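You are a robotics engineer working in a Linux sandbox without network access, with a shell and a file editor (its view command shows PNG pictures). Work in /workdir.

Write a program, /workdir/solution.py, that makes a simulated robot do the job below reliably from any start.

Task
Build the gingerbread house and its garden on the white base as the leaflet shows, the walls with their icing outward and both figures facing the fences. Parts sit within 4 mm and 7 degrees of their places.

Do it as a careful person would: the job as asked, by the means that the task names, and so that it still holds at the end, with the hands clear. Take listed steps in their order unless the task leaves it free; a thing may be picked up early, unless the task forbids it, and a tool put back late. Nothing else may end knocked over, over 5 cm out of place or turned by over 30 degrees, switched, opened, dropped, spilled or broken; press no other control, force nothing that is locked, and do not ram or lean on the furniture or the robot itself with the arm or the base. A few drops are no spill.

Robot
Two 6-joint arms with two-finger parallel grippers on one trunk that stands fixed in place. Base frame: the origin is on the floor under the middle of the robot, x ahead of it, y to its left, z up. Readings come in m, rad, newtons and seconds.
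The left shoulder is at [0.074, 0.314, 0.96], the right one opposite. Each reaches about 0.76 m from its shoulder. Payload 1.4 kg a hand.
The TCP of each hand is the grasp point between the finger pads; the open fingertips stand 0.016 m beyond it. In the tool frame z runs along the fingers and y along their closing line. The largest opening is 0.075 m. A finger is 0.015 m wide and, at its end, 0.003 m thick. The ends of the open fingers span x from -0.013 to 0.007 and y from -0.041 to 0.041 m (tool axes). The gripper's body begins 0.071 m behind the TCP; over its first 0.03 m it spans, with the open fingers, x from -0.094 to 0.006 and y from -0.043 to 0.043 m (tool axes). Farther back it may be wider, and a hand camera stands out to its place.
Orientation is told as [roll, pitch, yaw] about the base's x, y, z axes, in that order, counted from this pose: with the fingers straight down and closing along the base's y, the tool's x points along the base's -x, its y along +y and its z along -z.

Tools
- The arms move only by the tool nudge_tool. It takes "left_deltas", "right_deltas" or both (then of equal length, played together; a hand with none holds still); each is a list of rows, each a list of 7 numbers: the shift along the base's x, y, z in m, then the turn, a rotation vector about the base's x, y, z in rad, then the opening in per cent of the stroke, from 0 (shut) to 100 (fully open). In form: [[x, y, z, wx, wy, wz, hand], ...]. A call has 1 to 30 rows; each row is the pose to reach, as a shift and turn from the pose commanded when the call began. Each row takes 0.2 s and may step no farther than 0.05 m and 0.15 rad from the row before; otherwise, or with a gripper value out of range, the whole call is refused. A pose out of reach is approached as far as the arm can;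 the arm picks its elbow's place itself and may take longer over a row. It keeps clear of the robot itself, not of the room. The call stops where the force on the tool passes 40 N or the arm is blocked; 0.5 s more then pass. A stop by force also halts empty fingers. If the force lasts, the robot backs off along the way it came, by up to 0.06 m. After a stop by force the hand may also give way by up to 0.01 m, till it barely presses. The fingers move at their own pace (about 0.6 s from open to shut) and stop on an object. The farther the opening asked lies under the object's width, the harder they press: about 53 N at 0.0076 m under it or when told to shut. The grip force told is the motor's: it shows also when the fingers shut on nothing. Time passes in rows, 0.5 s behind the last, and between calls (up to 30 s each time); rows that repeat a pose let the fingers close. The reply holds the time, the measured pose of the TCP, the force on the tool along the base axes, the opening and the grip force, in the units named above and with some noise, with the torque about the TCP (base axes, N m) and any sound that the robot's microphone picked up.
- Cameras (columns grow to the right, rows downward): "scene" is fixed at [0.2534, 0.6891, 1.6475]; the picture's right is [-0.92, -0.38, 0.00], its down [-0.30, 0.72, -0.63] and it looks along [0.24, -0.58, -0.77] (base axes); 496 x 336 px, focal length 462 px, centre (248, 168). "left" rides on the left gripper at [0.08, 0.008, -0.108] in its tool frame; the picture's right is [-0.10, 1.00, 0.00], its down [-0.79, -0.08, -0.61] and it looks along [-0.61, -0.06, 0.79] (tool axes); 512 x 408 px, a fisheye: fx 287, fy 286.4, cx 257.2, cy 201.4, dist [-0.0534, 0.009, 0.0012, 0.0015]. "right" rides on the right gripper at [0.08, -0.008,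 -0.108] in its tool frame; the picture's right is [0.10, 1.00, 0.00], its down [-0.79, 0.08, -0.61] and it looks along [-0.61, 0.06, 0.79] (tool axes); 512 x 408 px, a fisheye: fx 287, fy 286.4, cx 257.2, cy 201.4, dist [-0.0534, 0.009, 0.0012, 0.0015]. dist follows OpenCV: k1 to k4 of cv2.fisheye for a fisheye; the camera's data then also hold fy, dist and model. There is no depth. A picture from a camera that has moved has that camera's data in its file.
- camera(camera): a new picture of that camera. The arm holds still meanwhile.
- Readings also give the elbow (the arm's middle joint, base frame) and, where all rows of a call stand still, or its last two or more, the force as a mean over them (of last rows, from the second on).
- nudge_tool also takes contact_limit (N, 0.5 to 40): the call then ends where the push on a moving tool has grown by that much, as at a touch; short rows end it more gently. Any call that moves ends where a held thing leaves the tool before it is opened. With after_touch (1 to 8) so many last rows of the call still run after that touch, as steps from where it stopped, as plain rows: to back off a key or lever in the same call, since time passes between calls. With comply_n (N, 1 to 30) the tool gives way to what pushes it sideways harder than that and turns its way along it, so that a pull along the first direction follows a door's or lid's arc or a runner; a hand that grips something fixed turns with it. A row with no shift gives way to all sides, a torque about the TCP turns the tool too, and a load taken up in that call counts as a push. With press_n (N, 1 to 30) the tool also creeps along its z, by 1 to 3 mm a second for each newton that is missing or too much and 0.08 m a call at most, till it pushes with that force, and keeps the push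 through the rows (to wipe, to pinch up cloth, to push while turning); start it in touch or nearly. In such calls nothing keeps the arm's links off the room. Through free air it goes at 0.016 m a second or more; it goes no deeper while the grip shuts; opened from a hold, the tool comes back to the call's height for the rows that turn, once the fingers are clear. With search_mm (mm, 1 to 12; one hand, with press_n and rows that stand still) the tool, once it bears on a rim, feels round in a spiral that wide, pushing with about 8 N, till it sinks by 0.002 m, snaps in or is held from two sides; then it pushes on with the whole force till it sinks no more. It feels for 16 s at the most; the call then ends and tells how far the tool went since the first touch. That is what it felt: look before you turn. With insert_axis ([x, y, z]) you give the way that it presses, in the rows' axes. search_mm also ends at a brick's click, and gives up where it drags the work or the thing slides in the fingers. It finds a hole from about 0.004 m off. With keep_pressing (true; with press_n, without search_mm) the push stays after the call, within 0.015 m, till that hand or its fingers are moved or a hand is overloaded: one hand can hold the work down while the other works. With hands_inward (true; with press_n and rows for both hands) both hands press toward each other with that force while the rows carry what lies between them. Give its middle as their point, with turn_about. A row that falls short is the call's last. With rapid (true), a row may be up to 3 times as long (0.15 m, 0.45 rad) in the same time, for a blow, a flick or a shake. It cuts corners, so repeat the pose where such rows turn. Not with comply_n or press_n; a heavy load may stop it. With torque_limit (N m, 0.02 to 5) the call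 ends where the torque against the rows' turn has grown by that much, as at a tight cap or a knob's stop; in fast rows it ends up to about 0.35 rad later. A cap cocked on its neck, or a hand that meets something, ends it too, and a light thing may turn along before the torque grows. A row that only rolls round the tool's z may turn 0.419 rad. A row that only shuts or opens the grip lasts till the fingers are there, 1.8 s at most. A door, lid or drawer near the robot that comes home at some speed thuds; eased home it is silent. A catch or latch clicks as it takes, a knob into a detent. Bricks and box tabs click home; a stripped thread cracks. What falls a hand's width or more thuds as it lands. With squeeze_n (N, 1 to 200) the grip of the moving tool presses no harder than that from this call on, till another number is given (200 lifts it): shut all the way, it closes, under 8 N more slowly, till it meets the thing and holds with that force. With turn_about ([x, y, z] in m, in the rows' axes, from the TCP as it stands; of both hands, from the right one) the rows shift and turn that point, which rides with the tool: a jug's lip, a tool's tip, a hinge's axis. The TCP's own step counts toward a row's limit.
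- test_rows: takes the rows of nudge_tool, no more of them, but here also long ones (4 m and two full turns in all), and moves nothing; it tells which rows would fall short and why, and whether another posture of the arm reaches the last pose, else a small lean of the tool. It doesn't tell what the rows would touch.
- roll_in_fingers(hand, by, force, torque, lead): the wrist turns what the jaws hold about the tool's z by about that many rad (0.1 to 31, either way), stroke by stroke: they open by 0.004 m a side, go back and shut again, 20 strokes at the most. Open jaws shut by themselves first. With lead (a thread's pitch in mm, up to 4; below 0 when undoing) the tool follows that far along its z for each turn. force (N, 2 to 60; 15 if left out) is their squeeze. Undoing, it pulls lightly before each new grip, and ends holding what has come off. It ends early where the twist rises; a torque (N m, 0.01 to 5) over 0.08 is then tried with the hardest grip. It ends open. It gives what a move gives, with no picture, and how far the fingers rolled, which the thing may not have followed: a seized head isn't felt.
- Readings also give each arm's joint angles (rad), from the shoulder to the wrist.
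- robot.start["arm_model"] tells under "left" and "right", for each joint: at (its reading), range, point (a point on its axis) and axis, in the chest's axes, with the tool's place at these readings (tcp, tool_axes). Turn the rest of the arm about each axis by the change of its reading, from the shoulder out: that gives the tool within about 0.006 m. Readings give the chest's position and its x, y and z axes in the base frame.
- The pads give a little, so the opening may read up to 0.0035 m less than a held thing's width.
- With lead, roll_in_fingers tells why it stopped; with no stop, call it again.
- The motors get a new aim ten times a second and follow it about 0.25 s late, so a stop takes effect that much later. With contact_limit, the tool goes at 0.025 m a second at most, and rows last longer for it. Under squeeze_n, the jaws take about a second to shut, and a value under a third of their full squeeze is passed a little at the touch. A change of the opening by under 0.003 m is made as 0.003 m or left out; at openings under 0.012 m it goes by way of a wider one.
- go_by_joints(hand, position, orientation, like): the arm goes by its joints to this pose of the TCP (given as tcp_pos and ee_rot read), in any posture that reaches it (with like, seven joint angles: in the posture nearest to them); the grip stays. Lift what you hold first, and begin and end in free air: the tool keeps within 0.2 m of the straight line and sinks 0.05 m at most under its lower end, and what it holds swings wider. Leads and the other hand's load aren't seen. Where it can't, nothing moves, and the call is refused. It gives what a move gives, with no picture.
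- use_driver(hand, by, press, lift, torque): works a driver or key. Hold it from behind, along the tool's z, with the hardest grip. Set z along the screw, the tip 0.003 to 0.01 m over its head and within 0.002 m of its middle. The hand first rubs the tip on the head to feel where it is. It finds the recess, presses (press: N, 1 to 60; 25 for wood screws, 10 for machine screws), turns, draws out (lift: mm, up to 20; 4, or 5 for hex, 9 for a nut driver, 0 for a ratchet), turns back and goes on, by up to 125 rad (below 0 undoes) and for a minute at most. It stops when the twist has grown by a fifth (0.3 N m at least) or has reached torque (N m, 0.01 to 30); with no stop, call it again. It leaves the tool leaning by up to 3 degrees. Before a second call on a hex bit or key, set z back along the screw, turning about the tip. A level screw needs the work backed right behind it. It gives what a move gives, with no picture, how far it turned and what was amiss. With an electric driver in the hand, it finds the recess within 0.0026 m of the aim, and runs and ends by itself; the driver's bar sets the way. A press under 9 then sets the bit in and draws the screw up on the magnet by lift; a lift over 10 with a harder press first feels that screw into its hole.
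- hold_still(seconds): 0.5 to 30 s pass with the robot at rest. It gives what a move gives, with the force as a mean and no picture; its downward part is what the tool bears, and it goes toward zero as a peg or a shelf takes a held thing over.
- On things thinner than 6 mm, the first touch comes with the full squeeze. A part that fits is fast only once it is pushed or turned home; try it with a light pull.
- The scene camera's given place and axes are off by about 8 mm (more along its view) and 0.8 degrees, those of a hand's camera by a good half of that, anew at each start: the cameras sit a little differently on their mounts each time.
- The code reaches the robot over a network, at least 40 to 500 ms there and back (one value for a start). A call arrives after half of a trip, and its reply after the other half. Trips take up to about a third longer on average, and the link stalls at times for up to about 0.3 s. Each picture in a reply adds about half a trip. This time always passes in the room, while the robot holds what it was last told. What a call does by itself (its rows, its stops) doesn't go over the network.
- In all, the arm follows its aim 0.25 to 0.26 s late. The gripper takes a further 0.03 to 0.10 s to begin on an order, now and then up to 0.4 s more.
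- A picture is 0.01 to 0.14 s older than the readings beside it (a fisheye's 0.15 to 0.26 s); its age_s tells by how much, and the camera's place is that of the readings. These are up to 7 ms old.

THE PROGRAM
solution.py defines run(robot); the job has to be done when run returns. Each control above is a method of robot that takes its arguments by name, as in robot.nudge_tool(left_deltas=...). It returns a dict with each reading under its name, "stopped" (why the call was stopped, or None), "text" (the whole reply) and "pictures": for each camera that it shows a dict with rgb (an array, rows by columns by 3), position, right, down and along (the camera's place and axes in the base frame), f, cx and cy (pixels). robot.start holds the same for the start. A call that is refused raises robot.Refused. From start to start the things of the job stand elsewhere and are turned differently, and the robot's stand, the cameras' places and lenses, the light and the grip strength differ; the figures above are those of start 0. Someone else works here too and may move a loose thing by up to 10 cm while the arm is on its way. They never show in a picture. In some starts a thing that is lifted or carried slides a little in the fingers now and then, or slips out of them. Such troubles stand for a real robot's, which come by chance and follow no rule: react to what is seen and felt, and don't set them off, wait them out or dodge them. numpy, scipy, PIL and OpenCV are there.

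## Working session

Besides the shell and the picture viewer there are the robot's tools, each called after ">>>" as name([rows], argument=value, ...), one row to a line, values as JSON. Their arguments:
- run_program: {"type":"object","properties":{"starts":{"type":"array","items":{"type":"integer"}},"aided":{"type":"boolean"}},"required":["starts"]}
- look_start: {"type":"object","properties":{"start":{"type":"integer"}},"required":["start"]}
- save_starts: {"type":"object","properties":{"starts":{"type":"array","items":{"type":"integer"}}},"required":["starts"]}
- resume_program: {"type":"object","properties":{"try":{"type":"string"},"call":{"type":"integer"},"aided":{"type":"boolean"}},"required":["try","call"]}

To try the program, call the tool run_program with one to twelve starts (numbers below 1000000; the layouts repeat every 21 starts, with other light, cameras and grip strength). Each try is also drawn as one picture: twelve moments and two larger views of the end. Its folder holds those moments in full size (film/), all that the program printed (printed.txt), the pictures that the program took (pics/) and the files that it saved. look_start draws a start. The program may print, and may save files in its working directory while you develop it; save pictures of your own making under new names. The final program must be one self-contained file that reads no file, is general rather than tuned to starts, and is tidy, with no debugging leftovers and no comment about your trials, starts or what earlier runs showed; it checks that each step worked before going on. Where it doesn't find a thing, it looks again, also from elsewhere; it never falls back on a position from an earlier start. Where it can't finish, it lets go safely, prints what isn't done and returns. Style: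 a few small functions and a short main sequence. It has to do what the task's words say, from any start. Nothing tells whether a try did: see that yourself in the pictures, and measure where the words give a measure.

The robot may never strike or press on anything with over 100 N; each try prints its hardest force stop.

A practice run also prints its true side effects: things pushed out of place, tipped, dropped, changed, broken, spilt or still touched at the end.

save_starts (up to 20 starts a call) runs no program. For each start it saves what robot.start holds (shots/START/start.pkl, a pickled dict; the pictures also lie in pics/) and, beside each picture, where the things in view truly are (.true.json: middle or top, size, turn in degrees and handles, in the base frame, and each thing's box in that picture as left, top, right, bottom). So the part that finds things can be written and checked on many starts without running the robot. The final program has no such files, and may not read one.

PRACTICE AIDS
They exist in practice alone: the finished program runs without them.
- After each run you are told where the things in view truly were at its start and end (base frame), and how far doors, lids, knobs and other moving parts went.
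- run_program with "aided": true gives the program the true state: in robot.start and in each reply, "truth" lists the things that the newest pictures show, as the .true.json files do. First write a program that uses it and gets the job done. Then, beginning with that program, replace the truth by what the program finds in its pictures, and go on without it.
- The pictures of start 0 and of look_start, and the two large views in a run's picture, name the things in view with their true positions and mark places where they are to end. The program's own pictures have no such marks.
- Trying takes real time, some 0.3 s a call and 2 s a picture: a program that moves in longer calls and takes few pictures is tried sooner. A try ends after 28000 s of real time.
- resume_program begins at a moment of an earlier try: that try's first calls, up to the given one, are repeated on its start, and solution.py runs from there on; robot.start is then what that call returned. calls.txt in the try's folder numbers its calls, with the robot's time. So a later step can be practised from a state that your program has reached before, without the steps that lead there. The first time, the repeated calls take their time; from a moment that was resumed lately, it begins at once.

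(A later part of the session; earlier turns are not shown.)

```bash
cd /workdir; wc -l src/*.py; cat src/p0_head.py src/p1_kin.py src/p2_model.py
```

```text
   83 src/p0_head.py
   42 src/p1_kin.py
  149 src/p2_model.py
  300 src/p3_vision.py
  192 src/p4_arm.py
   80 src/p5_room.py
  179 src/p6a_scene.py
   73 src/p6b_find.py
  168 src/p7_plan.py
  291 src/p8_skills.py
  113 src/p9_main.py
 1670 total
"""Builds the gingerbread house and its garden as the leaflet shows."""
import collections
import contextlib
import functools
import itertools
import re

import cv2
import numpy as np
from scipy.ndimage import gaussian_filter1d
from scipy.optimize import least_squares
from scipy.spatial.transform import Rotation

MM = 0.001
DEG = np.pi / 180
X, Y, Z = np.eye(3)


class Trouble(Exception):
    """A step did not work out."""


class Lost(Trouble):
    """A part is not where it was thought to be."""

    def __init__(self, part):
        super().__init__(f'the {part.name} is lost')
        self.part = part


# ---------------------------------------------------------------- poses

def pose(place=(0, 0, 0), turn=(0, 0, 0)):
    """4 x 4 pose(s) from place(s) and rotation vector(s)."""
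    place, turn = np.broadcast_arrays(np.asarray(place, float), np.asarray(turn, float))
    out = np.zeros(place.shape[:-1] + (4, 4))
    out[..., :3, :3] = Rotation.from_rotvec(turn.reshape(-1, 3).copy()).as_matrix().reshape(out.shape[:-2] + (3, 3))
    out[..., :3, 3] = place
    out[..., 3, 3] = 1
    return out


def spin(axis, angle):
    return pose(turn=np.multiply.outer(angle, axis))


def inv(t):
    out = np.zeros_like(t)
    out[..., :3, :3] = np.swapaxes(t[..., :3, :3], -1, -2)
    out[..., :3, 3] = -np.einsum('...ji,...j->...i', t[..., :3, :3], t[..., :3, 3])
    out[..., 3, 3] = 1
    return out


def apply(t, points):
    return np.asarray(points) @ np.swapaxes(t[..., :3, :3], -1, -2) + t[..., None, :3, 3]


def at(t, point):
    return t[..., :3, :3] @ np.asarray(point, float) + t[..., :3, 3]


def rotvec(t):
    return Rotation.from_matrix(t[..., :3, :3]).as_rotvec()


def unit(v):
    return v / (np.linalg.norm(v, axis=-1, keepdims=True) + 1e-12)


def blend(a, b, share):
    """Poses on the straight way from pose a to pose b."""
    share = np.asarray(share, float)[..., None]
    out = pose(turn=share * rotvec(b @ inv(a))) @ a
    out[..., :3, 3] = a[:3, 3] + share * (b[:3, 3] - a[:3, 3])
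    return out


def gap(a, b):
    """Distance and angle between two poses."""
    d = inv(a) @ b
    return np.linalg.norm(d[:3, 3]), np.linalg.norm(rotvec(d))


# ---------------------------------------------------------------- the arms' kinematics

UPPER_ARM, FOREARM, WRIST, ELBOW_ZERO = 0.264, 0.25224, 0.074, 0.24017
FLANGE = pose((0.044, 0, 0.1663))
FINGERS_DOWN = spin(Y, np.pi)
JOINT_MIN = np.array([-2.58, -1.53, 0.4, -1.535, 0.15, -2.059])
JOINT_MAX = np.array([3.01, 2.05, 3.05, 1.535, 2.99, 2.059])


def shoulder(side):
    return np.array([0.06, 0.3 * side, 0.96])


def links(q, side):
    """Shoulder, elbow, first wrist joint and wrist centre; side is 1 for the left arm, -1 for the right."""
    out = np.stack([np.cos(q[..., 0]), -side * np.sin(q[..., 0]), 0 * q[..., 0]], -1)
    points = [shoulder(side) + 0.02 * out]
    for length, lean in ((UPPER_ARM, q[..., 1]), (FOREARM, q[..., 1] + q[..., 2] - ELBOW_ZERO), (WRIST, q[..., 1:4].sum(-1))):
        points.append(points[-1] + length * (np.sin(lean)[..., None] * out + np.cos(lean)[..., None] * Z))
    return points


def forward(q, side):
    return (pose(links(q, side)[-1], -side * q[..., :1] * Z) @ spin(Y, q[..., 1:4].sum(-1) - np.pi)
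            @ spin(X, side * (q[..., 4] - np.pi / 2)) @ spin(Z, side * q[..., 5]) @ FINGERS_DOWN @ FLANGE)


def inverse(t, side):
    """Joint angles for tool pose(s), and the reach to spare in m (negative when out of reach)."""
    wrist = t @ inv(FLANGE) @ FINGERS_DOWN
    v = wrist[..., :3, 3] - shoulder(side)
    heading = np.arctan2(v[..., 1], v[..., 0])
    m = spin(Z, -heading) @ wrist
    lean = np.arctan2(m[..., 0, 2], m[..., 2, 2]) + np.pi
    r = np.hypot(v[..., 0], v[..., 1]) - 0.02 - WRIST * np.sin(lean)
    h = v[..., 2] - WRIST * np.cos(lean)
    bend = np.arccos(np.clip((r * r + h * h - UPPER_ARM ** 2 - FOREARM ** 2) / (2 * UPPER_ARM * FOREARM), -1, 1))
    lift = np.arctan2(r, h) - np.arctan2(FOREARM * np.sin(bend), UPPER_ARM + FOREARM * np.cos(bend))
    q = np.stack([-side * heading, lift, bend + ELBOW_ZERO, lean - lift - bend - ELBOW_ZERO,
                  np.pi / 2 - side * np.arcsin(np.clip(m[..., 1, 2], -1, 1)), side * np.arctan2(m[..., 1, 0], m[..., 1, 1])], -1)
    return q, UPPER_ARM + FOREARM - np.hypot(r, h)


# ---------------------------------------------------------------- shapes (drawn in mm; colours relative to the base's white)

WHITE, HOLE, BLUE, WOOD = (1, 1, 1), (.27, .27, .27), (.45, .48, .52), (.58, .44, .29)
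DOUGH, GREEN, PINK, COCOA = (.73, .45, .25), (.32, .54, .27), (.82, .56, .58), (.38, .25, .21)
RED, YELLOW, GREY = (.7, .15, .14), (.8, .58, .12), (.3, .3, .31)
BASE_TOP, RACK_TOP, GROOVE, THICK = 22, 10, 14, 7


def box(x, y, dx, dy):
    return np.array([(-1, -1), (1, -1), (1, 1), (-1, 1)]) * (dx / 2, dy / 2) + (x, y)


def disc(x, y, radius, corners=12):
    angles = np.arange(corners) * 2 * np.pi / corners
    return np.c_[np.cos(angles), np.sin(angles)] * radius + (x, y)


def mirrored(half):
    """A whole outline from its right half, listed from the foot up."""
    return np.array(half + [(-a, b) for a, b in half[::-1] if a], float)


def level(outline, z):
    return np.c_[outline, np.full(len(outline), z)]


def upright(outline, x):
    return np.c_[np.full(len(outline), x), outline]


class Face:
    """A flat polygon, counter-clockwise from outside, possibly with holes."""

    def __init__(self, corners, colour, holes=()):
        self.colour = np.array(colour, np.float32)
        self.normal = unit(np.cross(corners, np.roll(corners, -1, 0)).sum(0))
        self.loops = [np.vstack([np.linspace(a, b, int(np.linalg.norm(b - a) / 12) + 1, endpoint=False)
                                 for a, b in zip(loop, np.roll(loop, -1, 0))]) * MM for loop in (corners, *holes)]


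def loft(low, high, colour, lid=None):
    sides = zip(low, np.roll(low, -1, 0), np.roll(high, -1, 0), high)
    return [Face(low[::-1], colour), Face(high, lid or colour)] + [Face(np.array(side), colour) for side in sides]


def block(outline, z0, z1, colour, lid=None):
    return loft(level(outline, z0), level(outline, z1), colour, lid)


def plate(outline, colour, icing, sides=(-1,)):
    """A part that stands in the y-z plane, with its icing toward -x or on both sides."""
    return (loft(upright(outline, -THICK / 2), upright(outline, THICK / 2), colour)
            + [Face(upright(patch, side * (THICK / 2 + 0.4 + 0.03 * i))[::side], tint) for i, (patch, tint) in enumerate(icing) for side in sides])


def stroke(a, b, width=2.0):
    side = unit(np.array([b[1] - a[1], a[0] - b[0]])) * width / 2
    return np.array([a + side, b + side, b - side, a - side])


def slotted(outline, top, slots, colour, bevel):
    """A slab with slots (x, y, length along x, length along y) whose rims are bevelled."""
    inside = outline + 4 * np.sign(outline.mean(0) - outline)
    layers = [Face(level(edge, z), colour, [level(box(x, y, dx + wider, dy + wider), z) for x, y, dx, dy in slots])
              for edge, z, wider in ((outline, top, 2 * bevel), (inside, top - bevel, 0))]
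    return block(outline, 0, top, colour)[2:] + layers + [Face(level(inside, top - bevel - 0.2), np.multiply(colour, HOLE))]


def outline_points(faces):
    return np.vstack([loop for face in faces for loop in face.loops])


def skin(faces, spacing=7 * MM):
    """Points spread over the faces of a thing."""
    points = [outline_points(faces)]
    for loop in (face.loops[0] for face in faces):
        points += [loop + (loop.mean(0) - loop) * share for share in (0.25, 0.5, 0.75)]
    points = np.vstack(points)
    return points[np.unique(np.round(points / spacing), axis=0, return_index=True)[1]]


class Body:
    """A rigid thing with a pose in the robot's base frame."""

    def __init__(self, name, faces, place):
        self.name, self.faces, self.pose, self.points = name, faces, place, outline_points(faces)
        self.foot, self.seat, self.mishaps = self.points[self.points[:, 2] < 1 * MM], None, 0

    @property
    def middle(self):
        return at(self.pose, (self.points.min(0) + self.points.max(0)) / 2)


OUTLINES = {
    'gable': mirrored([(52, 0), (52, 40.5), (71.5, 63.7), (66, 68.3), (59.4, 60.4), (0, 110)]),
    'wall': box(0, 32, 91, 64),
    'figure': mirrored([(17, 0), (17, 14), (12, 39), (25, 39), (25, 50), (5, 50), (10, 56), (10, 63), (6, 68.5), (0, 70)]),
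    'fence': mirrored([(33, 0), (33, 33), (26.4, 39.5), (19.8, 33), (13.2, 39.5), (6.6, 33), (0, 39.5)]),
    'forked tree': mirrored([(18, 0), (18, 17), (32.5, 17), (16.4, 48), (25.4, 48), (8, 80), (5.5, 80), (4, 78), (4, 44)]),
    'pointed tree': mirrored([(4, 44), (4, 0), (18, 0), (18, 17), (32.5, 17), (16.4, 48), (25.4, 48), (0, 93.5)]),
}
RINGS = [0, *range(8, 63, 6), 70]
CHIMNEY = mirrored([(0, 11.4), (14.3, 0), (14.3, 36.5)])
DOOR = mirrored([(13, 17), (13, 44.5), (11.3, 51), (6.5, 55.8), (0, 57.5)])
WAVE = np.c_[np.linspace(-60.5, 60.5, 37), 2.8 * np.cos(np.linspace(0, 12 * np.pi, 37))]
WAVES = [np.vstack([WAVE + (0, y - 1.1), WAVE[::-1] + (0, y + 1.1)]) * s for y in (16, 30.3) for s in (1, -1)]
GARLANDS = [(stroke((8 * s, z), (y * s, z - 5.5)), WHITE) for s in (1, -1) for y, z in ((27, 25), (21, 56))]
SHAPES = {
    'gable': plate(OUTLINES['gable'], DOUGH, [(stroke((2 * s, 101.7), (54 * s, 57.6)), WHITE) for s in (1, -1)]
                   + [(disc(0, 78.8, 10), WHITE), (disc(0, 78.8, 8), DOUGH), (disc(0, 78.8, 6.5), RED)]
                   + [(disc(32 * s, 38, 4.8), GREEN) for s in (1, -1)] + [(stroke(a, b), WHITE) for a, b in zip(DOOR, DOOR[1:])]),
    'wall': plate(OUTLINES['wall'], DOUGH, [(box(21 * s, 39.5, 24, 26), WHITE) for s in (1, -1)]
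                  + [(box(21 * s + y, 39.5 + z, 9, 10), YELLOW) for s in (1, -1) for y in (5.5, -5.5) for z in (6, -6)]),
    'figure': plate(OUTLINES['figure'], DOUGH, [(stroke((19 * s, 39.5), (19 * s, 48.5)), WHITE) for s in (1, -1)]
                    + [(stroke((0, 26.3), (13.5 * s, 19.3)), WHITE) for s in (1, -1)] + [(disc(0, z, 2.6), RED) for z in (34, 42.5)]
                    + [(disc(3.7 * s, 63, 1.5), WHITE) for s in (1, -1)]),
    'fence': plate(OUTLINES['fence'], PINK, [(stroke((-30, z), (30, z), 1.6), WHITE) for z in (20.4, 29)], (-1, 1)),
    'forked tree': plate(OUTLINES['forked tree'], GREEN, GARLANDS),
    'pointed tree': plate(OUTLINES['pointed tree'], GREEN, GARLANDS),
    'stick': [face for i, (low, high) in enumerate(zip(RINGS, RINGS[1:])) for face in block(disc(0, 0, 6), low, high, (WHITE, RED)[i % 2])],
    'roof': block(box(0, 0, 130, 76), 0, THICK, DOUGH) + block(disc(0, 0, 10), THICK, 17, RED)
            + loft(level(disc(0, 0, 10), 17), level(disc(0, 0, 6.5), 24), RED) + [Face(level(wave, THICK + 0.6), WHITE) for wave in WAVES]
            + [Face(level(disc(x * s, 0, 6.2), THICK + 0.8), tint) for x, tint in ((28.3, YELLOW), (50.3, GREEN)) for s in (1, -1)],
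    'chimney': loft(upright(CHIMNEY, -12.3), upright(CHIMNEY, 12.3), COCOA) + block(box(0, 0, 26, 30), 36.5, 40, (1.35,) * 3, WHITE),
}
BASE_SLOTS = [(84.5, 0, 8, 106), (-14.5, 0, 8, 106), (35, 44.5, 99, 8), (35, -44.5, 99, 8), (40, -114, 8, 38), (40, -114, 38, 8),
              (0, 112, 8, 36), (-45, -114, 8, 36), (-90, 52, 8, 68), (-90, -52, 8, 68), (-85, 120, 13.5, 13.5)]
BASE = slotted(box(0, 0, 220, 300), BASE_TOP, BASE_SLOTS, WHITE, 1.2)
RACKED = [('gable', 75, 245), ('gable', 20, 245), ('wall', -35, 245), ('wall', -90, 245), ('figure', -150, 203), ('figure', -150, 287),
          ('fence', -180, 55), ('fence', -180, -55), ('forked tree', -180, -165), ('pointed tree', -180, -268), ('stick', -110, -285)]
RACK_SLOTS = [(x, y, 10, 3 + 2 * abs(OUTLINES[kind][OUTLINES[kind][:, 1] == 0, 0]).max()) for kind, x, y in RACKED[:-1]]
BOARD = (block(box(-40, 0, 360, 660), -12, 0, BLUE) + slotted(box(-39, 245, 272, 150), RACK_TOP, RACK_SLOTS[:6], WOOD, 0.1)
         + slotted(box(-180, -100, 40, 410), RACK_TOP, RACK_SLOTS[6:], WOOD, 0.1) + block(disc(-110, -285, 15), 0, 16, WOOD))
TABLE = block(box(-15, 50, 430, 790), -40, -12, WOOD)


def finger(side):
    """A finger of the shut hand in the tool's frame, from its sections (z, far x, inner y, outer y)."""
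    sections = [level(box((far + 6.5) / 2, side * (inner + outer) / 2, 6.5 - far, outer - inner), z)
                for z, far, inner, outer in ((-71, -93, 2.5, 24), (-57, -93, 2.5, 24), (-35, -50, 1.7, 17.5), (-10, -28, 0.8, 7), (15, -6, 0, 2))]
    return [face for a, b in zip(sections, sections[1:]) for face in loft(a, b, GREY)]


FINGERS = [finger(1), finger(-1)]
PALM = block(box(-44, 0, 100, 86), -90, -63, GREY) + block(disc(-44, 0, 30), -200, -90, GREY) + block(box(-80, 0, 24, 44), -122, -90, GREY)
CUBE = block(box(0, 0, 70, 70), -35, 35, GREY)
CAMERA = block(box(35, 0, 100, 22), -122, -110, GREY) + block(box(88, 0, 32, 44), -130, -96, GREY)
```

```bash
cd /workdir; cat src/p3_vision.py
```

```text
# ---------------------------------------------------------------- pictures, and fitting shapes to them

FINE = 2
PIVOT = np.array([0.5, 0, 0.85])
TONE = np.array([[1 / 3, 1 / 3, 1 / 3], [.8, -.8, 0], [.4, .4, -.8]], np.float32)


class View:
    """A picture with its lens and its pose (x right, y down, z ahead)."""

    def __init__(self, picture):
        self.pose = pose(picture['position'], Rotation.from_matrix(np.c_[picture['right'], picture['down'], picture['along']]).as_rotvec())
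        self.focal = np.array([picture['f'], picture.get('fy', picture['f'])])
        self.centre = np.array([picture['cx'], picture['cy']])
        self.dist = picture.get('dist')
        self.rgb = np.asarray(picture['rgb'], np.float32) / 180
        self.size = np.array(self.rgb.shape[1::-1])
        self.masks, self.grid = [], None

    def bent(self, angle):
        return np.tan(np.minimum(angle, 1.5)) if self.dist is None else angle * np.polyval([*self.dist[::-1], 1], angle ** 2)

    def pixels(self, points):
        """Where points, given in the camera's own frame, show in the picture."""
        off = np.hypot(points[..., :1], points[..., 1:2]) + 1e-12
        return points[..., :2] / off * self.bent(np.arctan2(off, points[..., 2:])) * self.focal + self.centre

    def project(self, points):
        return self.pixels(apply(inv(self.pose), points))

    def sight(self, pixels):
        """Unit rays through pixels, in the camera's own frame."""
        flat = (np.asarray(pixels) - self.centre) / self.focal
        angles = np.linspace(0, 1.5, 3000)
        angle = np.interp(np.linalg.norm(flat, axis=-1, keepdims=True), self.bent(angles), angles)
        return np.concatenate([unit(flat) * np.sin(angle), np.cos(angle)], -1)

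    def rays(self):
        if self.grid is None:
            self.grid = self.sight(np.dstack(np.meshgrid(*[(np.arange(n * FINE) + 0.5) / FINE - 0.5 for n in self.size]))).astype(np.float32)
        return self.grid


def render(view, bodies):
    """The colour, the distance and the number of the body (-1 for none) at each sub-pixel."""
    rays = view.rays()
    depth, shown = np.full(rays.shape[:2], 3, np.float32), np.zeros(rays.shape[:2], np.int32)
    colours, owners = [(0, 0, 0.3)], [-1]
    for number, body in enumerate(bodies):
        local = inv(view.pose) @ body.pose
        points = apply(local, body.points)
        dots = np.clip((view.pixels(points) + 0.5) * FINE - 0.5, -9000, 9000)
        end = 0
        for face in body.faces:
            start, ends = end, end + np.cumsum([len(loop) for loop in face.loops])
            end = ends[-1]
            normal = (local[:3, :3] @ face.normal).astype(np.float32)
            offset = float(normal @ points[start])
            x0, y0 = np.maximum(dots[start:end].min(0), 0).astype(int)
            x1, y1 = np.minimum(dots[start:end].max(0) + 2, view.size * FINE).astype(int)
            if offset > -1e-5 or x1 <= x0 or y1 <= y0 or points[start:end, 2].max() < 0:
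                continue
            mask = np.zeros((y1 - y0, x1 - x0), np.uint8)
            for a, b in zip([start, *ends], ends):
                cv2.fillPoly(mask, [np.round((dots[a:b] - (x0, y0)) * 16).astype(np.int32)], int(a == start), shift=4)
            distance = offset / np.minimum(rays[y0:y1, x0:x1] @ normal, -1e-6)
            distance = np.minimum(distance, np.linalg.norm(points[start:end], axis=1).max())
            nearer = (mask > 0) & (distance < depth[y0:y1, x0:x1])
            np.copyto(depth[y0:y1, x0:x1], distance, where=nearer)
            np.copyto(shown[y0:y1, x0:x1], len(colours), where=nearer)
            colours.append(face.colour * (0.65 + 0.35 * body.pose[2, :3] @ face.normal))
            owners.append(number)
    return np.array(colours, np.float32)[shown], depth, np.array(owners, np.int16)[shown]


def showing(bodies, eye, target):
    """How many dots of the first body would show in a small picture taken from the eye toward the target."""
    along = unit(target - eye)
    right = unit(np.cross(along, X + 0.3 * Y))
    view = View(dict(position=eye, right=right, down=np.cross(along, right), along=along, f=70, cx=24, cy=24, rgb=np.zeros((48, 48, 3))))
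    return (render(view, bodies)[2] == 0).sum()


def sample(image, pixels):
    pixels = pixels.astype(np.float32)
    return cv2.remap(image, pixels[..., 0], pixels[..., 1], cv2.INTER_LINEAR, borderMode=cv2.BORDER_REPLICATE)


def tones(rgb):
    """Colours as brightness and two hues, such that shade counts little."""
    total = rgb.sum(-1, keepdims=True) + 0.06
    return np.concatenate([0.14 * np.log(total), rgb @ TONE[1:].T / total], -1)


def balanced(seen, drawn, usable):
    """The picture with the brightness and the colour cast of the drawing."""
    return seen / np.maximum(np.median(seen[usable] / drawn[usable], 0), 0.1) if usable.sum() > 300 else seen


class Edges:
    """Points on the edges that the bodies should show in a view, and how well the picture matches at each shift across them."""
    STEP, HALF, CELL = 0.5, 6, 4

    def __init__(self, view, bodies, masks, reach):
        colour, depth, owner = render(view, bodies + masks)
        drawn = cv2.GaussianBlur(cv2.resize(colour, tuple(view.size), interpolation=cv2.INTER_AREA) @ TONE.T, (0, 0), 0.8)
        hidden = cv2.dilate((owner[::FINE, ::FINE] >= len(bodies)).astype(np.uint8), np.ones((11, 11))) > 0
        seen = cv2.GaussianBlur(balanced(view.rgb, colour[::FINE, ::FINE], (owner[::FINE, ::FINE] >= 0) & ~hidden), (0, 0), 0.5)
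        pixels, across = self.strongest(drawn, hidden)
        sides = np.clip(np.round((pixels[:, None] + across[:, None] * [[1.5], [-1.5]] + 0.5) * FINE - 0.5), 0, view.size * FINE - 1).astype(int)
        nearer, owners = depth[sides[..., 1], sides[..., 0]].argmin(1), owner[sides[..., 1], sides[..., 0]]
        x, y = sides[np.arange(len(sides)), nearer].T
        keep = (owner[y, x] >= 0) & (owner[y, x] < len(bodies))
        pixels, across, x, y, outer = pixels[keep], (across * (2 * nearer - 1)[:, None])[keep], x[keep], y[keep], owners.min(1)[keep] < 0
        self.view, self.owner, self.pixels, self.across = view, owner[y, x], pixels, across
        self.points = apply(view.pose, view.rays()[y, x] * depth[y, x, None])
        moved = view.project(self.points + 1e-4 * np.eye(3)[:, None]) - view.project(self.points)
        self.slope = (moved * across).sum(-1).T / 1e-4
        if len(x):
            seen = self.profiles(seen, self.HALF + round(reach / self.STEP))
            self.score = self.match(self.profiles(drawn, self.HALF), seen @ TONE.T)
            self.score[outer] = self.match_outline(colour[y, x][outer], seen[outer])

    def strongest(self, drawn, hidden):
        """The strongest straight edge in each cell of the drawing, and the direction across it."""
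        gx, gy = cv2.Sobel(drawn, -1, 1, 0), cv2.Sobel(drawn, -1, 0, 1)
        xx, xy, yy = (gx * gx).sum(-1), (gx * gy).sum(-1), (gy * gy).sum(-1)
        power = np.where((np.hypot(xx - yy, 2 * xy) > 0.85 * (xx + yy)) & ~hidden, xx + yy, 0)
        power = cv2.copyMakeBorder(power[4:-4, 4:-4], 4, 4, 4, 4, cv2.BORDER_CONSTANT)
        ridge = np.where(power >= 0.7 * cv2.dilate(xx + yy, np.ones((3, 3))), power, 0)
        rows, columns = np.array(ridge.shape) // self.CELL
        cells = ridge[:rows * self.CELL, :columns * self.CELL].reshape(rows, self.CELL, columns, self.CELL).swapaxes(1, 2).reshape(rows, columns, -1)
        row, column = np.nonzero(cells.max(-1) > 0.12)
        down, right = np.divmod(cells.argmax(-1)[row, column], self.CELL)
        x, y = column * self.CELL + right, row * self.CELL + down
        angle = 0.5 * np.arctan2(2 * xy[y, x], (xx - yy)[y, x])
        return np.c_[x, y], np.c_[np.cos(angle), np.sin(angle)]

    def profiles(self, image, half):
        """Colours along lines across the edges, from their nearer side outward."""
        return sample(image, self.pixels[:, None] + self.across[:, None] * (np.arange(-half, half + 1) * self.STEP)[:, None])

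    def slopes(self, profiles):
        return np.lib.stride_tricks.sliding_window_view(np.diff(profiles, axis=1), 2 * self.HALF, 1)

    def match(self, drawn, seen):
        wanted, found = self.slopes(drawn)[:, 0], self.slopes(seen)
        power = (wanted ** 2).sum((1, 2))[:, None]
        return np.einsum('nck,ntck->nt', wanted, found) / np.sqrt(power * (np.einsum('ntck,ntck->nt', found, found) + 0.1 * power))

    def match_outline(self, colours, seen):
        """Before an unknown background any step will do that leads away from the body's hue, or to something much brighter."""
        step, found = unit(np.exp(-0.5 * ((np.arange(2 * self.HALF) - self.HALF + 0.5) / 2) ** 2)), self.slopes(seen @ TONE.T)
        sharp = np.linalg.norm(found @ step, axis=-1) / np.sqrt(np.einsum('ntck,ntck->nt', found, found) + 6e-4)
        off = np.linalg.norm(np.maximum(tones(seen) - tones(colours)[:, None] - (0.04, 0, 0), (0, -9, -9)), axis=-1)
        inner, outer = off[:, 2:2 - 2 * self.HALF], off[:, 2 * self.HALF - 2:-2]
        return sharp * np.clip((outer - inner) / 0.06, 0, 1) * np.clip(1.8 - inner / 0.14, 0, 1)


def twist(motion):
    """The rigid motion (shift, turn) about the pivot."""
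    return pose(PIVOT + motion[..., :3], motion[..., 3:]) @ pose(-PIVOT)


def motion_of(t):
    return np.concatenate([at(t, PIVOT) - PIVOT, rotvec(t)], -1)


def loose(things, frame, shifts, turns):
    """A freedom: the things may move together by about so many mm along and degrees about the frame's axes."""
    sizes = np.r_[np.broadcast_to(shifts, 3) * MM, np.broadcast_to(turns, 3) * DEG]
    steps = np.diag(sizes)[sizes > 0] * 1e-3
    return dict.fromkeys(things, motion_of(frame @ pose(steps[:, :3], steps[:, 3:]) @ inv(frame)).T * 1e3)


def search(rates, score, now, spread):
    """Roughly the unknowns that bring most edges onto a match, by sampling ever more narrowly."""
    luck, middle = np.random.default_rng(0), score.shape[1] // 2
    some = luck.permutation(len(score))[:500]
    rates, reward = rates[some] / Edges.STEP, np.maximum(score[some], 0) ** 3
    mean, cover = now, np.eye(len(now)) * spread ** 2
    for blur in middle * np.geomspace(0.12, 1.2 / middle, 12):
        soft = np.pad(gaussian_filter1d(reward, blur, 1), ((0, 0), (1, 1)), constant_values=reward.mean())
        trials = np.vstack([mean, luck.multivariate_normal(mean, cover, 600, method='cholesky')])
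        shifts = np.clip((trials - now) @ rates.T + middle + 1.5, 0, soft.shape[1] - 1).astype(int)
        merit = soft[np.arange(len(some)), shifts].sum(1) - 0.1 * (trials ** 2).sum(1)
        best = trials[np.argsort(-merit)[:40]]
        cover = 0.25 * cover + 0.75 * (best - mean).T @ (best - mean) / len(best)
        mean = best[:15].mean(0)
    return mean


def settle(rates, score, now, guess):
    """Least squares on the nearest matches; gives the unknowns, their covariance and which edges agree."""
    shifts, rows = (np.arange(score.shape[1]) - score.shape[1] // 2) * Edges.STEP, np.arange(len(score))
    for width in (3, 2, 1.5, 1, 1, 0.8):
        expected = rates @ (guess - now)
        k = np.clip((score - 0.15 * ((shifts - expected[:, None]) / width) ** 2).argmax(1), 1, len(shifts) - 2)
        for _ in range(2):
            k = np.clip(k + np.argmax([score[rows, k + d] for d in (-1, 0, 1)], 0) - 1, 1, len(shifts) - 2)
        before, peak, after = (score[rows, k + d] for d in (-1, 0, 1))
        found = shifts[k] + Edges.STEP * np.clip((after - before) / np.maximum(4 * peak - 2 * before - 2 * after, 1e-6), -1, 1)
        weight = np.clip((peak - 0.4) / 0.4, 0, 1) / (1 + ((found - expected) / width) ** 2) ** 2 / 1.5 ** 2
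        cover = np.linalg.inv(np.eye(len(now)) + rates.T * weight @ rates)
        guess = cover @ (rates.T * weight @ (found + rates @ now))
    return guess, cover, (peak > 0.55) & (abs(found - rates @ (guess - now)) < 1.3)


def fit(views, bodies, masks, freedoms, reaches=(14, 4)):
    """Moves views and bodies till the drawing matches the pictures; masks only hide things.

    A freedom maps things to their motions, one column for each unknown of unit spread.
    Gives each freedom's unknowns with their covariance, and for each body how many edge points agree, of how many.
    """
    ends = np.cumsum([0] + [next(iter(freedom.values())).shape[1] for freedom in freedoms])
    basis = collections.defaultdict(lambda: np.zeros((6, ends[-1])))
    for freedom, a, b in zip(freedoms, ends, ends[1:]):
        for thing, motions in freedom.items():
            basis[thing][:, a:b] = motions
    now = np.zeros(ends[-1])
    for reach in reaches:
        edges = [e for e in (Edges(view, bodies, masks + view.masks, reach) for view in views) if len(e.owner)]
        if not edges:
            raise Trouble('nothing of the kit is in view')
        rates = np.vstack([np.einsum('ni,nik->nk', np.c_[e.slope, np.cross(e.points - PIVOT, e.slope)],
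                                     np.array([basis[body] for body in bodies])[e.owner] - basis[e.view]) for e in edges])
        score, owner = np.vstack([e.score for e in edges]), np.concatenate([e.owner for e in edges])
        guess = search(rates, score, now, reach / reaches[0]) if reach > 5 else now
        guess, cover, agree = settle(rates, score, now, guess)
        for thing, motions in basis.items():
            thing.pose = twist(motions @ (guess - now)) @ thing.pose
        now = guess
    return ([(now[a:b], cover[a:b, a:b]) for a, b in zip(ends, ends[1:])],
            {body: np.array([agree[owner == i].sum(), (owner == i).sum()]) for i, body in enumerate(bodies)})


# ---------------------------------------------------------------- finding things by their colours

class Chart:
    """A view's colours, and how badly the known things explain each of its pixels; with none known, all is taken for table."""

    def __init__(self, view, known):
        drawn, _, owner = (layer[::FINE, ::FINE] for layer in render(view, known + view.masks))
        hidden = cv2.dilate((owner >= len(known)).astype(np.uint8), np.ones((13, 13)))
        hidden[np.linalg.norm(np.dstack(np.meshgrid(*map(np.arange, view.size))) - view.centre, axis=-1) > 290] = 1
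        hidden[[0, -1]] = hidden[:, [0, -1]] = 1
        self.view, self.clear = view, hidden == 0
        self.tones = tones(cv2.GaussianBlur(balanced(view.rgb, drawn, (owner >= 0) & self.clear), (0, 0), 1.5))
        self.unexplained = np.where(owner < 0, 0.3, self.misfit(cv2.GaussianBlur(drawn, (0, 0), 1.5))) if known else self.misfit(np.array(WOOD))

    def misfit(self, colour):
        return np.minimum(np.linalg.norm(self.tones - tones(colour), axis=-1) / 0.2, 1)

    def gain(self, colour, points):
        """How much better the colour would explain the picture at these points."""
        return sample(((self.unexplained - self.misfit(colour)) * self.clear).astype(np.float32), self.view.project(points))


def floor_plan(middle, reach, cell):
    """A level grid round a place; its rows run toward -y."""
    steps = np.arange(-round(reach / cell), round(reach / cell) + 1) * cell
    return middle + np.dstack(np.broadcast_arrays(steps, -steps[:, None], 0))


def scan(charts, faces, rests, grid):
    """For each way to rest, the area in m^2 that a thing would newly explain at each point of the grid, judged by its upper faces.

    What it would explain just round itself counts against a point, as that tells of something larger.
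    """
    cell, gains = grid[0, 1, 0] - grid[0, 0, 0], {}
    cells = int(np.linalg.norm(outline_points(faces), axis=1).max() / cell) + 5
    above = View(dict(position=2 * Z, right=X, down=-Y, along=-Z, f=2 / cell, cx=cells, cy=cells, rgb=np.zeros((2 * cells + 1,) * 2 + (3,))))
    palette = np.unique([face.colour for face in faces], axis=0)
    for rest in rests:
        drawn, depth, owner = render(above, [Body('', faces, rest)])
        heights, kinds = 2 - depth * above.rays()[..., 2], np.linalg.norm(drawn[..., None, :] - palette, axis=-1).argmin(-1)
        layers = []
        for kind in np.unique(kinds[owner >= 0]):
            shape = (owner >= 0) & (kinds == kind)
            key = kind, round(np.median(heights[shape]) / MM)
            if key not in gains:
                gains[key] = sum(chart.gain(palette[kind], grid + Z * key[1] * MM) for chart in charts)
            layers.append((gains[key], shape))
        ring = cv2.dilate((owner >= 0).astype(np.uint8), np.ones((2 * round(7 * MM * FINE / cell) + 1,) * 2)) & (owner < 0)
        layers.append((-0.6 * np.maximum(max(layers, key=lambda layer: layer[1].sum())[0], 0), ring))
        yield cell ** 2 * sum(cv2.filter2D(gain, -1, cv2.resize(shape.astype(np.float32), tuple(above.size), interpolation=cv2.INTER_AREA),
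                                           borderType=cv2.BORDER_CONSTANT) for gain, shape in layers)


def peaks(areas, grid, count):
    """The highest local peaks of a scan, each with its point of the grid."""
    rows, columns = np.nonzero(areas == cv2.dilate(areas, np.ones((15, 15))))
    return leaders(zip(areas[rows, columns], grid[rows, columns]), count)


def leaders(scored, count=1):
    """Of (score, ...) tuples, those that score highest."""
    return sorted(scored, key=lambda item: -item[0])[:count]
```

```bash
cd /workdir; cat src/p4_arm.py src/p5_room.py
```

```text
# ---------------------------------------------------------------- an arm: its calibration, its hand and its motion

STROKE, PAD = 75 * MM, 8 * MM
FINGER_SKINS, HAND_SKIN = [skin(faces) for faces in FINGERS], skin(PALM + CAMERA, 11 * MM)


class Arm:
    """Poses are true ones in the base frame; joint angles are as the motors read them."""
    DOUBT = np.array([16, 16, 8, 15, 15, 25] + [10, 15, 20, 40, 20, 20] + [5, 5] + [4, 4, 5, 7, 7, 7]) * 1e-3
    FRICTION, DROOP = np.array([[5, 15, 10, 9, 9.5, 8], [0, -3.5, -6, 0, 0, 0]]) * 1e-3

    def __init__(self, robot, name):
        self.robot, self.name, self.side = robot, name, 1 if name == 'left' else -1
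        self.errors, self.doubt, self.slop = np.zeros(len(self.DOUBT)), np.diag(self.DOUBT), pose()
        self.read(robot.start)
        self.sent, self.aim, self.grip = forward(self.q, self.side), self.q, self.opening
        self.mount = inv(self.sent) @ View(robot.start['pictures'][name]).pose
        self.friction, self.droop = self.FRICTION, self.DROOP
        self.part, self.hold, self.share = None, None, 1

    def read(self, reply):
        turn = Rotation.from_euler('xyz', reply[self.name + '_ee_rot']).as_rotvec()
        self.q = inverse(pose(reply[self.name + '_tcp_pos'], turn) @ FINGERS_DOWN, self.side)[0]
        self.opening, self.squeeze, self.reply = reply[self.name + '_opening'], reply[self.name + '_grip_force'], reply

    # The errors are: the arm's footing (6), joint offsets (6), sag of shoulder and wrist (2), the camera's seat (6).
    # The slop is what they left unexplained at the last look.

    @staticmethod
    def offsets(q, errors):
        sag = errors[..., 12:14] * np.sin(np.stack([q[..., 1], q[..., 1:4].sum(-1)], -1))
        return errors[..., 6:12] + sag @ np.eye(6)[[1, 3]]

    def tool_at(self, q, errors=None):
        errors = self.errors if errors is None else errors
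        return self.slop @ twist(errors[..., :6]) @ forward(q + self.offsets(q, errors), self.side)

    def camera_at(self, q, errors=None):
        errors = self.errors if errors is None else errors
        return self.tool_at(q, errors) @ self.mount @ pose(errors[..., 14:17], errors[..., 17:])

    @property
    def tool(self):
        return self.tool_at(self.q)

    def joints(self, tools):
        """Joint angles for tool pose(s), and the leeway in m (a radian of joint travel counts as 0.15 m)."""
        q, spare = inverse(inv(self.slop @ twist(self.errors[:6])) @ tools, self.side)
        q = q - self.offsets(q, self.errors)
        travel = np.minimum(np.delete(q - JOINT_MIN, 2, -1).min(-1), (JOINT_MAX - q).min(-1))
        return q, np.minimum(spare - 4 * MM, 0.15 * (travel - 0.03))

    def nearest(self, tool):
        """Joint angles for a tool pose; if it is out of reach, those that miss it least at the pads or the held part's foot."""
        q, bounds = self.joints(tool)[0], (JOINT_MIN + 0.017, JOINT_MAX - 0.017)
        if (q == np.clip(q, *bounds)).all():
            return q
        points = apply(self.hold, self.part.foot) if self.part else [Z * PAD]

        def miss(angles):
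            tried = self.tool_at(angles)
            return np.r_[(apply(tried, points) - apply(tool, points)).ravel() / len(points) ** 0.5, 0.02 * rotvec(tried @ inv(tool))] / MM

        return least_squares(miss, np.clip(q, *bounds), bounds=bounds, max_nfev=25).x

    def hand(self, tool=None):
        tool = self.tool if tool is None else tool
        return [Body('hand', PALM, tool)] + [Body('hand', faces, tool @ pose(Y * side * self.opening / 2)) for faces, side in zip(FINGERS, (1, -1))]

    def limb(self):
        """Cubes that stand for the forearm, the wrist and the camera."""
        return [Body('arm', CAMERA, self.tool)] + [Body('arm', CUBE, pose(centre)) for centre in self.spheres(self.q)]

    def load(self):
        return apply(self.hold, skin(self.part.faces)) if self.part else ()

    def view(self):
        view = View(self.robot.camera(camera=self.name)['pictures'][self.name])
        self.q, self.slop = inverse(view.pose @ inv(self.mount), self.side)[0], pose()
        view.pose, view.masks = self.camera_at(self.q), self.hand()
        return view

    def freedom(self, view, riders):
        """How the doubt about the errors would move the view and what rides with the hand."""
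        tried = self.errors + self.doubt.T * 1e-3
        moves = [motion_of(place(self.q, tried) @ inv(place(self.q))).T * 1e3 for place in (self.camera_at, self.tool_at)]
        return {view: moves[0], **dict.fromkeys(riders, moves[1])}

    def learn(self, view, unknowns, cover):
        self.errors = self.errors + self.doubt @ unknowns
        self.slop = view.pose @ inv(self.camera_at(self.q))
        self.doubt = np.linalg.cholesky(self.doubt @ cover @ self.doubt.T + np.diag(self.DOUBT * 0.004) ** 2)

    def spheres(self, q):
        """Centres of 4 cm spheres that cover the forearm and the wrist."""
        _, elbow, first, wrist = links(q + self.offsets(q, self.errors), self.side)
        motor = unit(np.cross(np.cross(Z, wrist - shoulder(self.side)), first - wrist))
        centres = [elbow + (first - elbow) * share for share in (0.2, 0.4, 0.6, 0.8, 1)] + [(first + wrist) / 2, wrist, wrist + 0.06 * motor]
        return apply(twist(self.errors[:6]), np.stack(centres, -2))

    def between(self, a, b, pace):
        distance, angle = gap(forward(a, self.side), forward(b, self.side))
        count = int(max(distance / 0.04, angle / 0.13, abs(b - a).max() / 0.15) / pace) + 1
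        return list(np.linspace(a, b, count + 1)[1:])

    def send(self, aims, opening=None, **options):
        """Gives the motors these aims in turn. A light grip is at times told as lost, so the squeeze decides about that."""
        aims = np.clip(aims, JOINT_MIN - [0, 0, 0.1, 0, 0, 0], JOINT_MAX)
        aims = [step for a, b in zip([self.aim, *aims], aims) for step in self.between(a, b, 1)]
        now, rest = (aims, []) if len(aims) <= 30 else (aims[:28] + aims[27:28] * 2, aims[28:])
        self.grip = self.grip if opening is None else np.clip(opening, 0, STROKE)
        tools = forward(np.array(now), self.side)
        rows = np.c_[tools[:, :3, 3] - self.sent[:3, 3], rotvec(tools @ inv(self.sent)), np.full(len(tools), min(100, 100 * self.grip / STROKE))]
        reply = self.robot.nudge_tool(**{self.name + '_deltas': rows.tolist()}, **options)
        self.read(reply)
        self.sent, self.aim = tools[-1], now[-1]
        if reply['stopped'] or 'out of reach' in reply['text']:
            self.sent, self.aim = forward(self.q, self.side), self.q
            self.pin()
        if 'would meet' in reply['text']:
            raise Trouble(f'the robot is in the way of its {self.name} arm')
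        if reply['stopped']:
            row = re.search(r'row (\d+).*left the tool', reply['stopped'])
            if not row:
                raise Trouble(f'the {self.name} arm was stopped: {reply["stopped"]}')
            rest = aims[min(int(row[1]), len(aims)) - 1:]
        if self.part and self.squeeze < 1.2:
            raise Lost(self.part)
        if rest:
            self.send(rest, **options)

    def pin(self):
        """Commands the present aim outright: rows count from the commanded pose, which stops and long calls leave some millimetres off."""
        turn = Rotation.from_matrix((self.sent @ inv(FINGERS_DOWN))[:3, :3]).as_euler('xyz')
        for _ in range(3):
            try:
                self.read(self.robot.go_by_joints(hand=self.name, position=self.sent[:3, 3].tolist(), orientation=turn.tolist(),
                                                  like=list(self.reply[self.name + '_joint angles'])))
            except self.robot.Refused as e:
                say('REFUSED', e, self.aim * 100)
                return
            if not self.reply['stopped']:
                return

    def follow(self, path, pace=0.7, **options):
        """Goes through joint angles, aiming ahead of each joint by its friction; at rest that lead is taken back."""
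        lead, aims = np.clip(self.aim - self.droop - self.q, -self.friction, self.friction), []
        for a, b, speed in zip([self.q, *path], path, np.broadcast_to(pace, len(path))):
            lead = np.where(abs(b - a) > 0.002, np.sign(b - a) * self.friction, lead)
            aims += [step + self.droop + lead for step in self.between(a, b, speed)]
        self.send(aims + [aims[-1], aims[-1], path[-1] + self.droop], **options)

    def glide(self, tools, pace, **options):
        """Goes through tool poses along straight lines."""
        path = []
        for a, b in zip([self.tool, *tools], tools):
            distance, angle = gap(a, b)
            path += map(self.nearest, blend(a, b, np.linspace(0, 1, int(max(distance, 0.15 * angle) / (10 * MM)) + 2)[1:]))
        self.follow(path, pace, **options)

    def approach(self, start, end):
        """Comes slowly to the end pose with all joints under way, and learns their friction and droop from what the pads miss by."""
        first, last = self.nearest(start), self.nearest(end)
        way = np.where(last - first > -0.004, 1, -1)
        first = last - way * np.maximum(abs(last - first), 0.02)
        self.follow([first, last + 0.4 * (first - last), last], (0.5, 0.15, 0.07))
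        tools = forward(last + np.eye(7, 6) * MM, self.side) @ pose(Z * PAD)
        effects = np.c_[tools[:6, :3, 3] - tools[6, :3, 3], 0.1 * rotvec(tools[:6] @ inv(tools[6]))] / MM
        miss = np.linalg.solve(effects @ effects.T + 0.05 ** 2 * np.eye(6), effects @ effects.T @ (last - self.q))
        miss *= 0.008 / max(0.008, abs(miss).max())
        self.friction = np.clip(self.friction + 0.3 * miss * way, 0.4 * self.FRICTION, 1.8 * self.FRICTION)
        self.droop = np.clip(self.droop + 0.55 * miss, self.DROOP - 0.012, self.DROOP + 0.012)

    def jaws(self, opening):
        self.send([self.aim], opening)

    def pinch(self, width):
        """Closes lightly on a part and tells whether the jaws hold it.

        Counted from shut, the jaws stop at whole millimetres, under 12 mm at even ones. Asked for a little more than such a stop,
        they go there gently; asked for a little less, they snap at the part and crush it.
        """
        before, t0 = self.opening, self.reply['clock']
        self.jaws(2 * MM * np.floor((width - 0.5 * MM) / (2 * MM)) + (0.5 if width < 13 * MM else 0.3) * MM)
        note('pinch %.1f > %.1f mm %.1f N %.1f s' % (before / MM, self.opening / MM, self.squeeze, self.reply['clock'] - t0))
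        return self.squeeze > 2

    def let_go(self, opening):
        self.part = None
        self.send([self.q + self.droop], opening)


# ---------------------------------------------------------------- free room

SHELF = block(box(0, 0, 350, 900), 600, 885, GREY) + block(box(-50, 0, 300, 160), 885, 1500, GREY)
SURROUNDS = block(box(200, 0, 900, 900), -40, -12, WOOD) + loft(level(box(350, 50, 306, 500), -12), level(box(400, 50, 206, 500), 330), WHITE)
LOWER_HALF = unit(np.array([p for p in itertools.product((-1, 0, 1), (-1, 0, 1), (-1, 0)) if any(p)], float)) * 0.042


class Room:
    """How high the things stand, over a grid of the base frame; also spread sideways by some margins."""
    CELL, CORNER, SIZE = 2 * MM, np.array([-0.2, -0.8]), (650, 800)
    MARGINS = np.array([0, 2, 4, 6, 10, 16, 24]) * MM

    def __init__(self, bodies, shunned=None):
        heights = np.zeros(self.SIZE, np.float32)
        if shunned is not None:
            np.maximum.at(heights, self.cells(shunned), shunned[:, 2] + 25 * MM)
            heights = self.spread(heights, 25 * MM)
        for body, face in ((body, face) for body in bodies for face in body.faces):
            normal = body.pose[:3, :3] @ face.normal
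            if normal[2] > 0.05:
                loop = apply(body.pose, face.loops[0])
                mask = np.zeros(self.SIZE, np.uint8)
                cv2.fillPoly(mask, [np.round((apply(body.pose, edge)[:, 1::-1] - self.CORNER[::-1]) / self.CELL * 16).astype(np.int32)
                                    for edge in face.loops], 1, shift=4)
                i, j = np.nonzero(mask)
                z = (normal @ loop[0] - (np.c_[i, j] * self.CELL + self.CORNER) @ normal[:2]) / normal[2]
                heights[i, j] = np.maximum(heights[i, j], np.minimum(z, loop[:, 2].max()))
        self.layers = np.stack([self.spread(heights, margin) for margin in self.MARGINS], -1)

    def spread(self, heights, margin):
        return cv2.dilate(heights, cv2.getStructuringElement(cv2.MORPH_ELLIPSE, (2 * round(margin / self.CELL) + 1,) * 2))

    def cells(self, points):
        return tuple(np.moveaxis(np.clip((points[..., :2] - self.CORNER) / self.CELL + 0.5, 0, np.subtract(self.SIZE, 1)).astype(np.int32), -1, 0))

    def height(self, points, margin=0):
        return self.layers[..., np.searchsorted(self.MARGINS, margin)][self.cells(points)]

    def clearance(self, points):
        """The least distance from each set of points to the things, up to the largest margin; negative inside them."""
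        above = (points[..., 2:].astype(np.float32) - self.layers[self.cells(points)]).min(-2)
        return np.where(above[..., 0] < 0, above[..., 0], np.minimum(above, self.MARGINS).max(-1))


def arm_points(arm, q, opening, load=()):
    """Points on the hand, the wrist and the load (given in the tool's frame) at joint angles q."""
    tool = arm.tool_at(q)
    apart = tool[..., None, :3, 1] * np.asarray(opening)[..., None, None] / 2
    wrist = (arm.spheres(q)[..., None, :] + LOWER_HALF).reshape(*q.shape[:-1], -1, 3)
    return np.concatenate([apply(tool, np.vstack([HAND_SKIN, np.reshape(load, (-1, 3))])), wrist,
                           apply(tool, FINGER_SKINS[0]) + apart, apply(tool, FINGER_SKINS[1]) - apart], -2)


def raised(arm, q, height):
    """Joint angles that hold the tool higher and a little nearer, turned about as before."""
    tool = arm.tool_at(q)
    inward = unit((shoulder(arm.side) - tool[:3, 3]) * (1, 1, 0))
    return np.clip(arm.joints(pose(height * (Z + 0.3 * inward)) @ tool)[0], JOINT_MIN + 0.04, JOINT_MAX - 0.04) if height else q


def route(arm, room, goal, load=()):
    """The lowest way by the joints to the goal that keeps well clear of the things, even if the load slides; nearer only at its ends."""
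    load = np.vstack([load, load - arm.tool[2, :3] * 12 * MM]) if len(load) else load
    ends = room.clearance(arm_points(arm, np.array([arm.q, goal]), arm.opening, load))
    best, heights = (-np.inf, None, 0), (0, 0.03, 0.07, 0.12)
    for first, last, middle in sorted(itertools.product(heights, heights, (0, 0.06, 0.14)), key=sum):
        a, b = raised(arm, arm.q, first), raised(arm, goal, last)
        path = [a, raised(arm, (a + b) / 2, middle), b, goal]
        steps = np.array([q for p, r in zip([arm.q, *path], path) for q in arm.between(p, r, 0.25)])
        gone = np.cumsum(np.linalg.norm(np.diff(arm.tool_at(np.vstack([arm.q, steps]))[:, :3, 3], axis=0), axis=1))
        wanted = np.minimum(24 * MM, np.minimum(ends[0] + 0.3 * gone, ends[1] + 0.3 * (gone[-1] - gone))) - 4 * MM
        clear = room.clearance(arm_points(arm, steps, arm.opening, load))
        if (clear >= wanted).all():
            return path
        best = max(best, (-np.sum(np.maximum(wanted - clear, 0) / (np.maximum(clear, 0) + 3 * MM)), path, clear.min()), key=lambda item: item[0])
    if best[2] < min(ends.min(), 0) - 4 * MM:
        raise Trouble(f'the {arm.name} arm has no free way')
    return best[1]
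```

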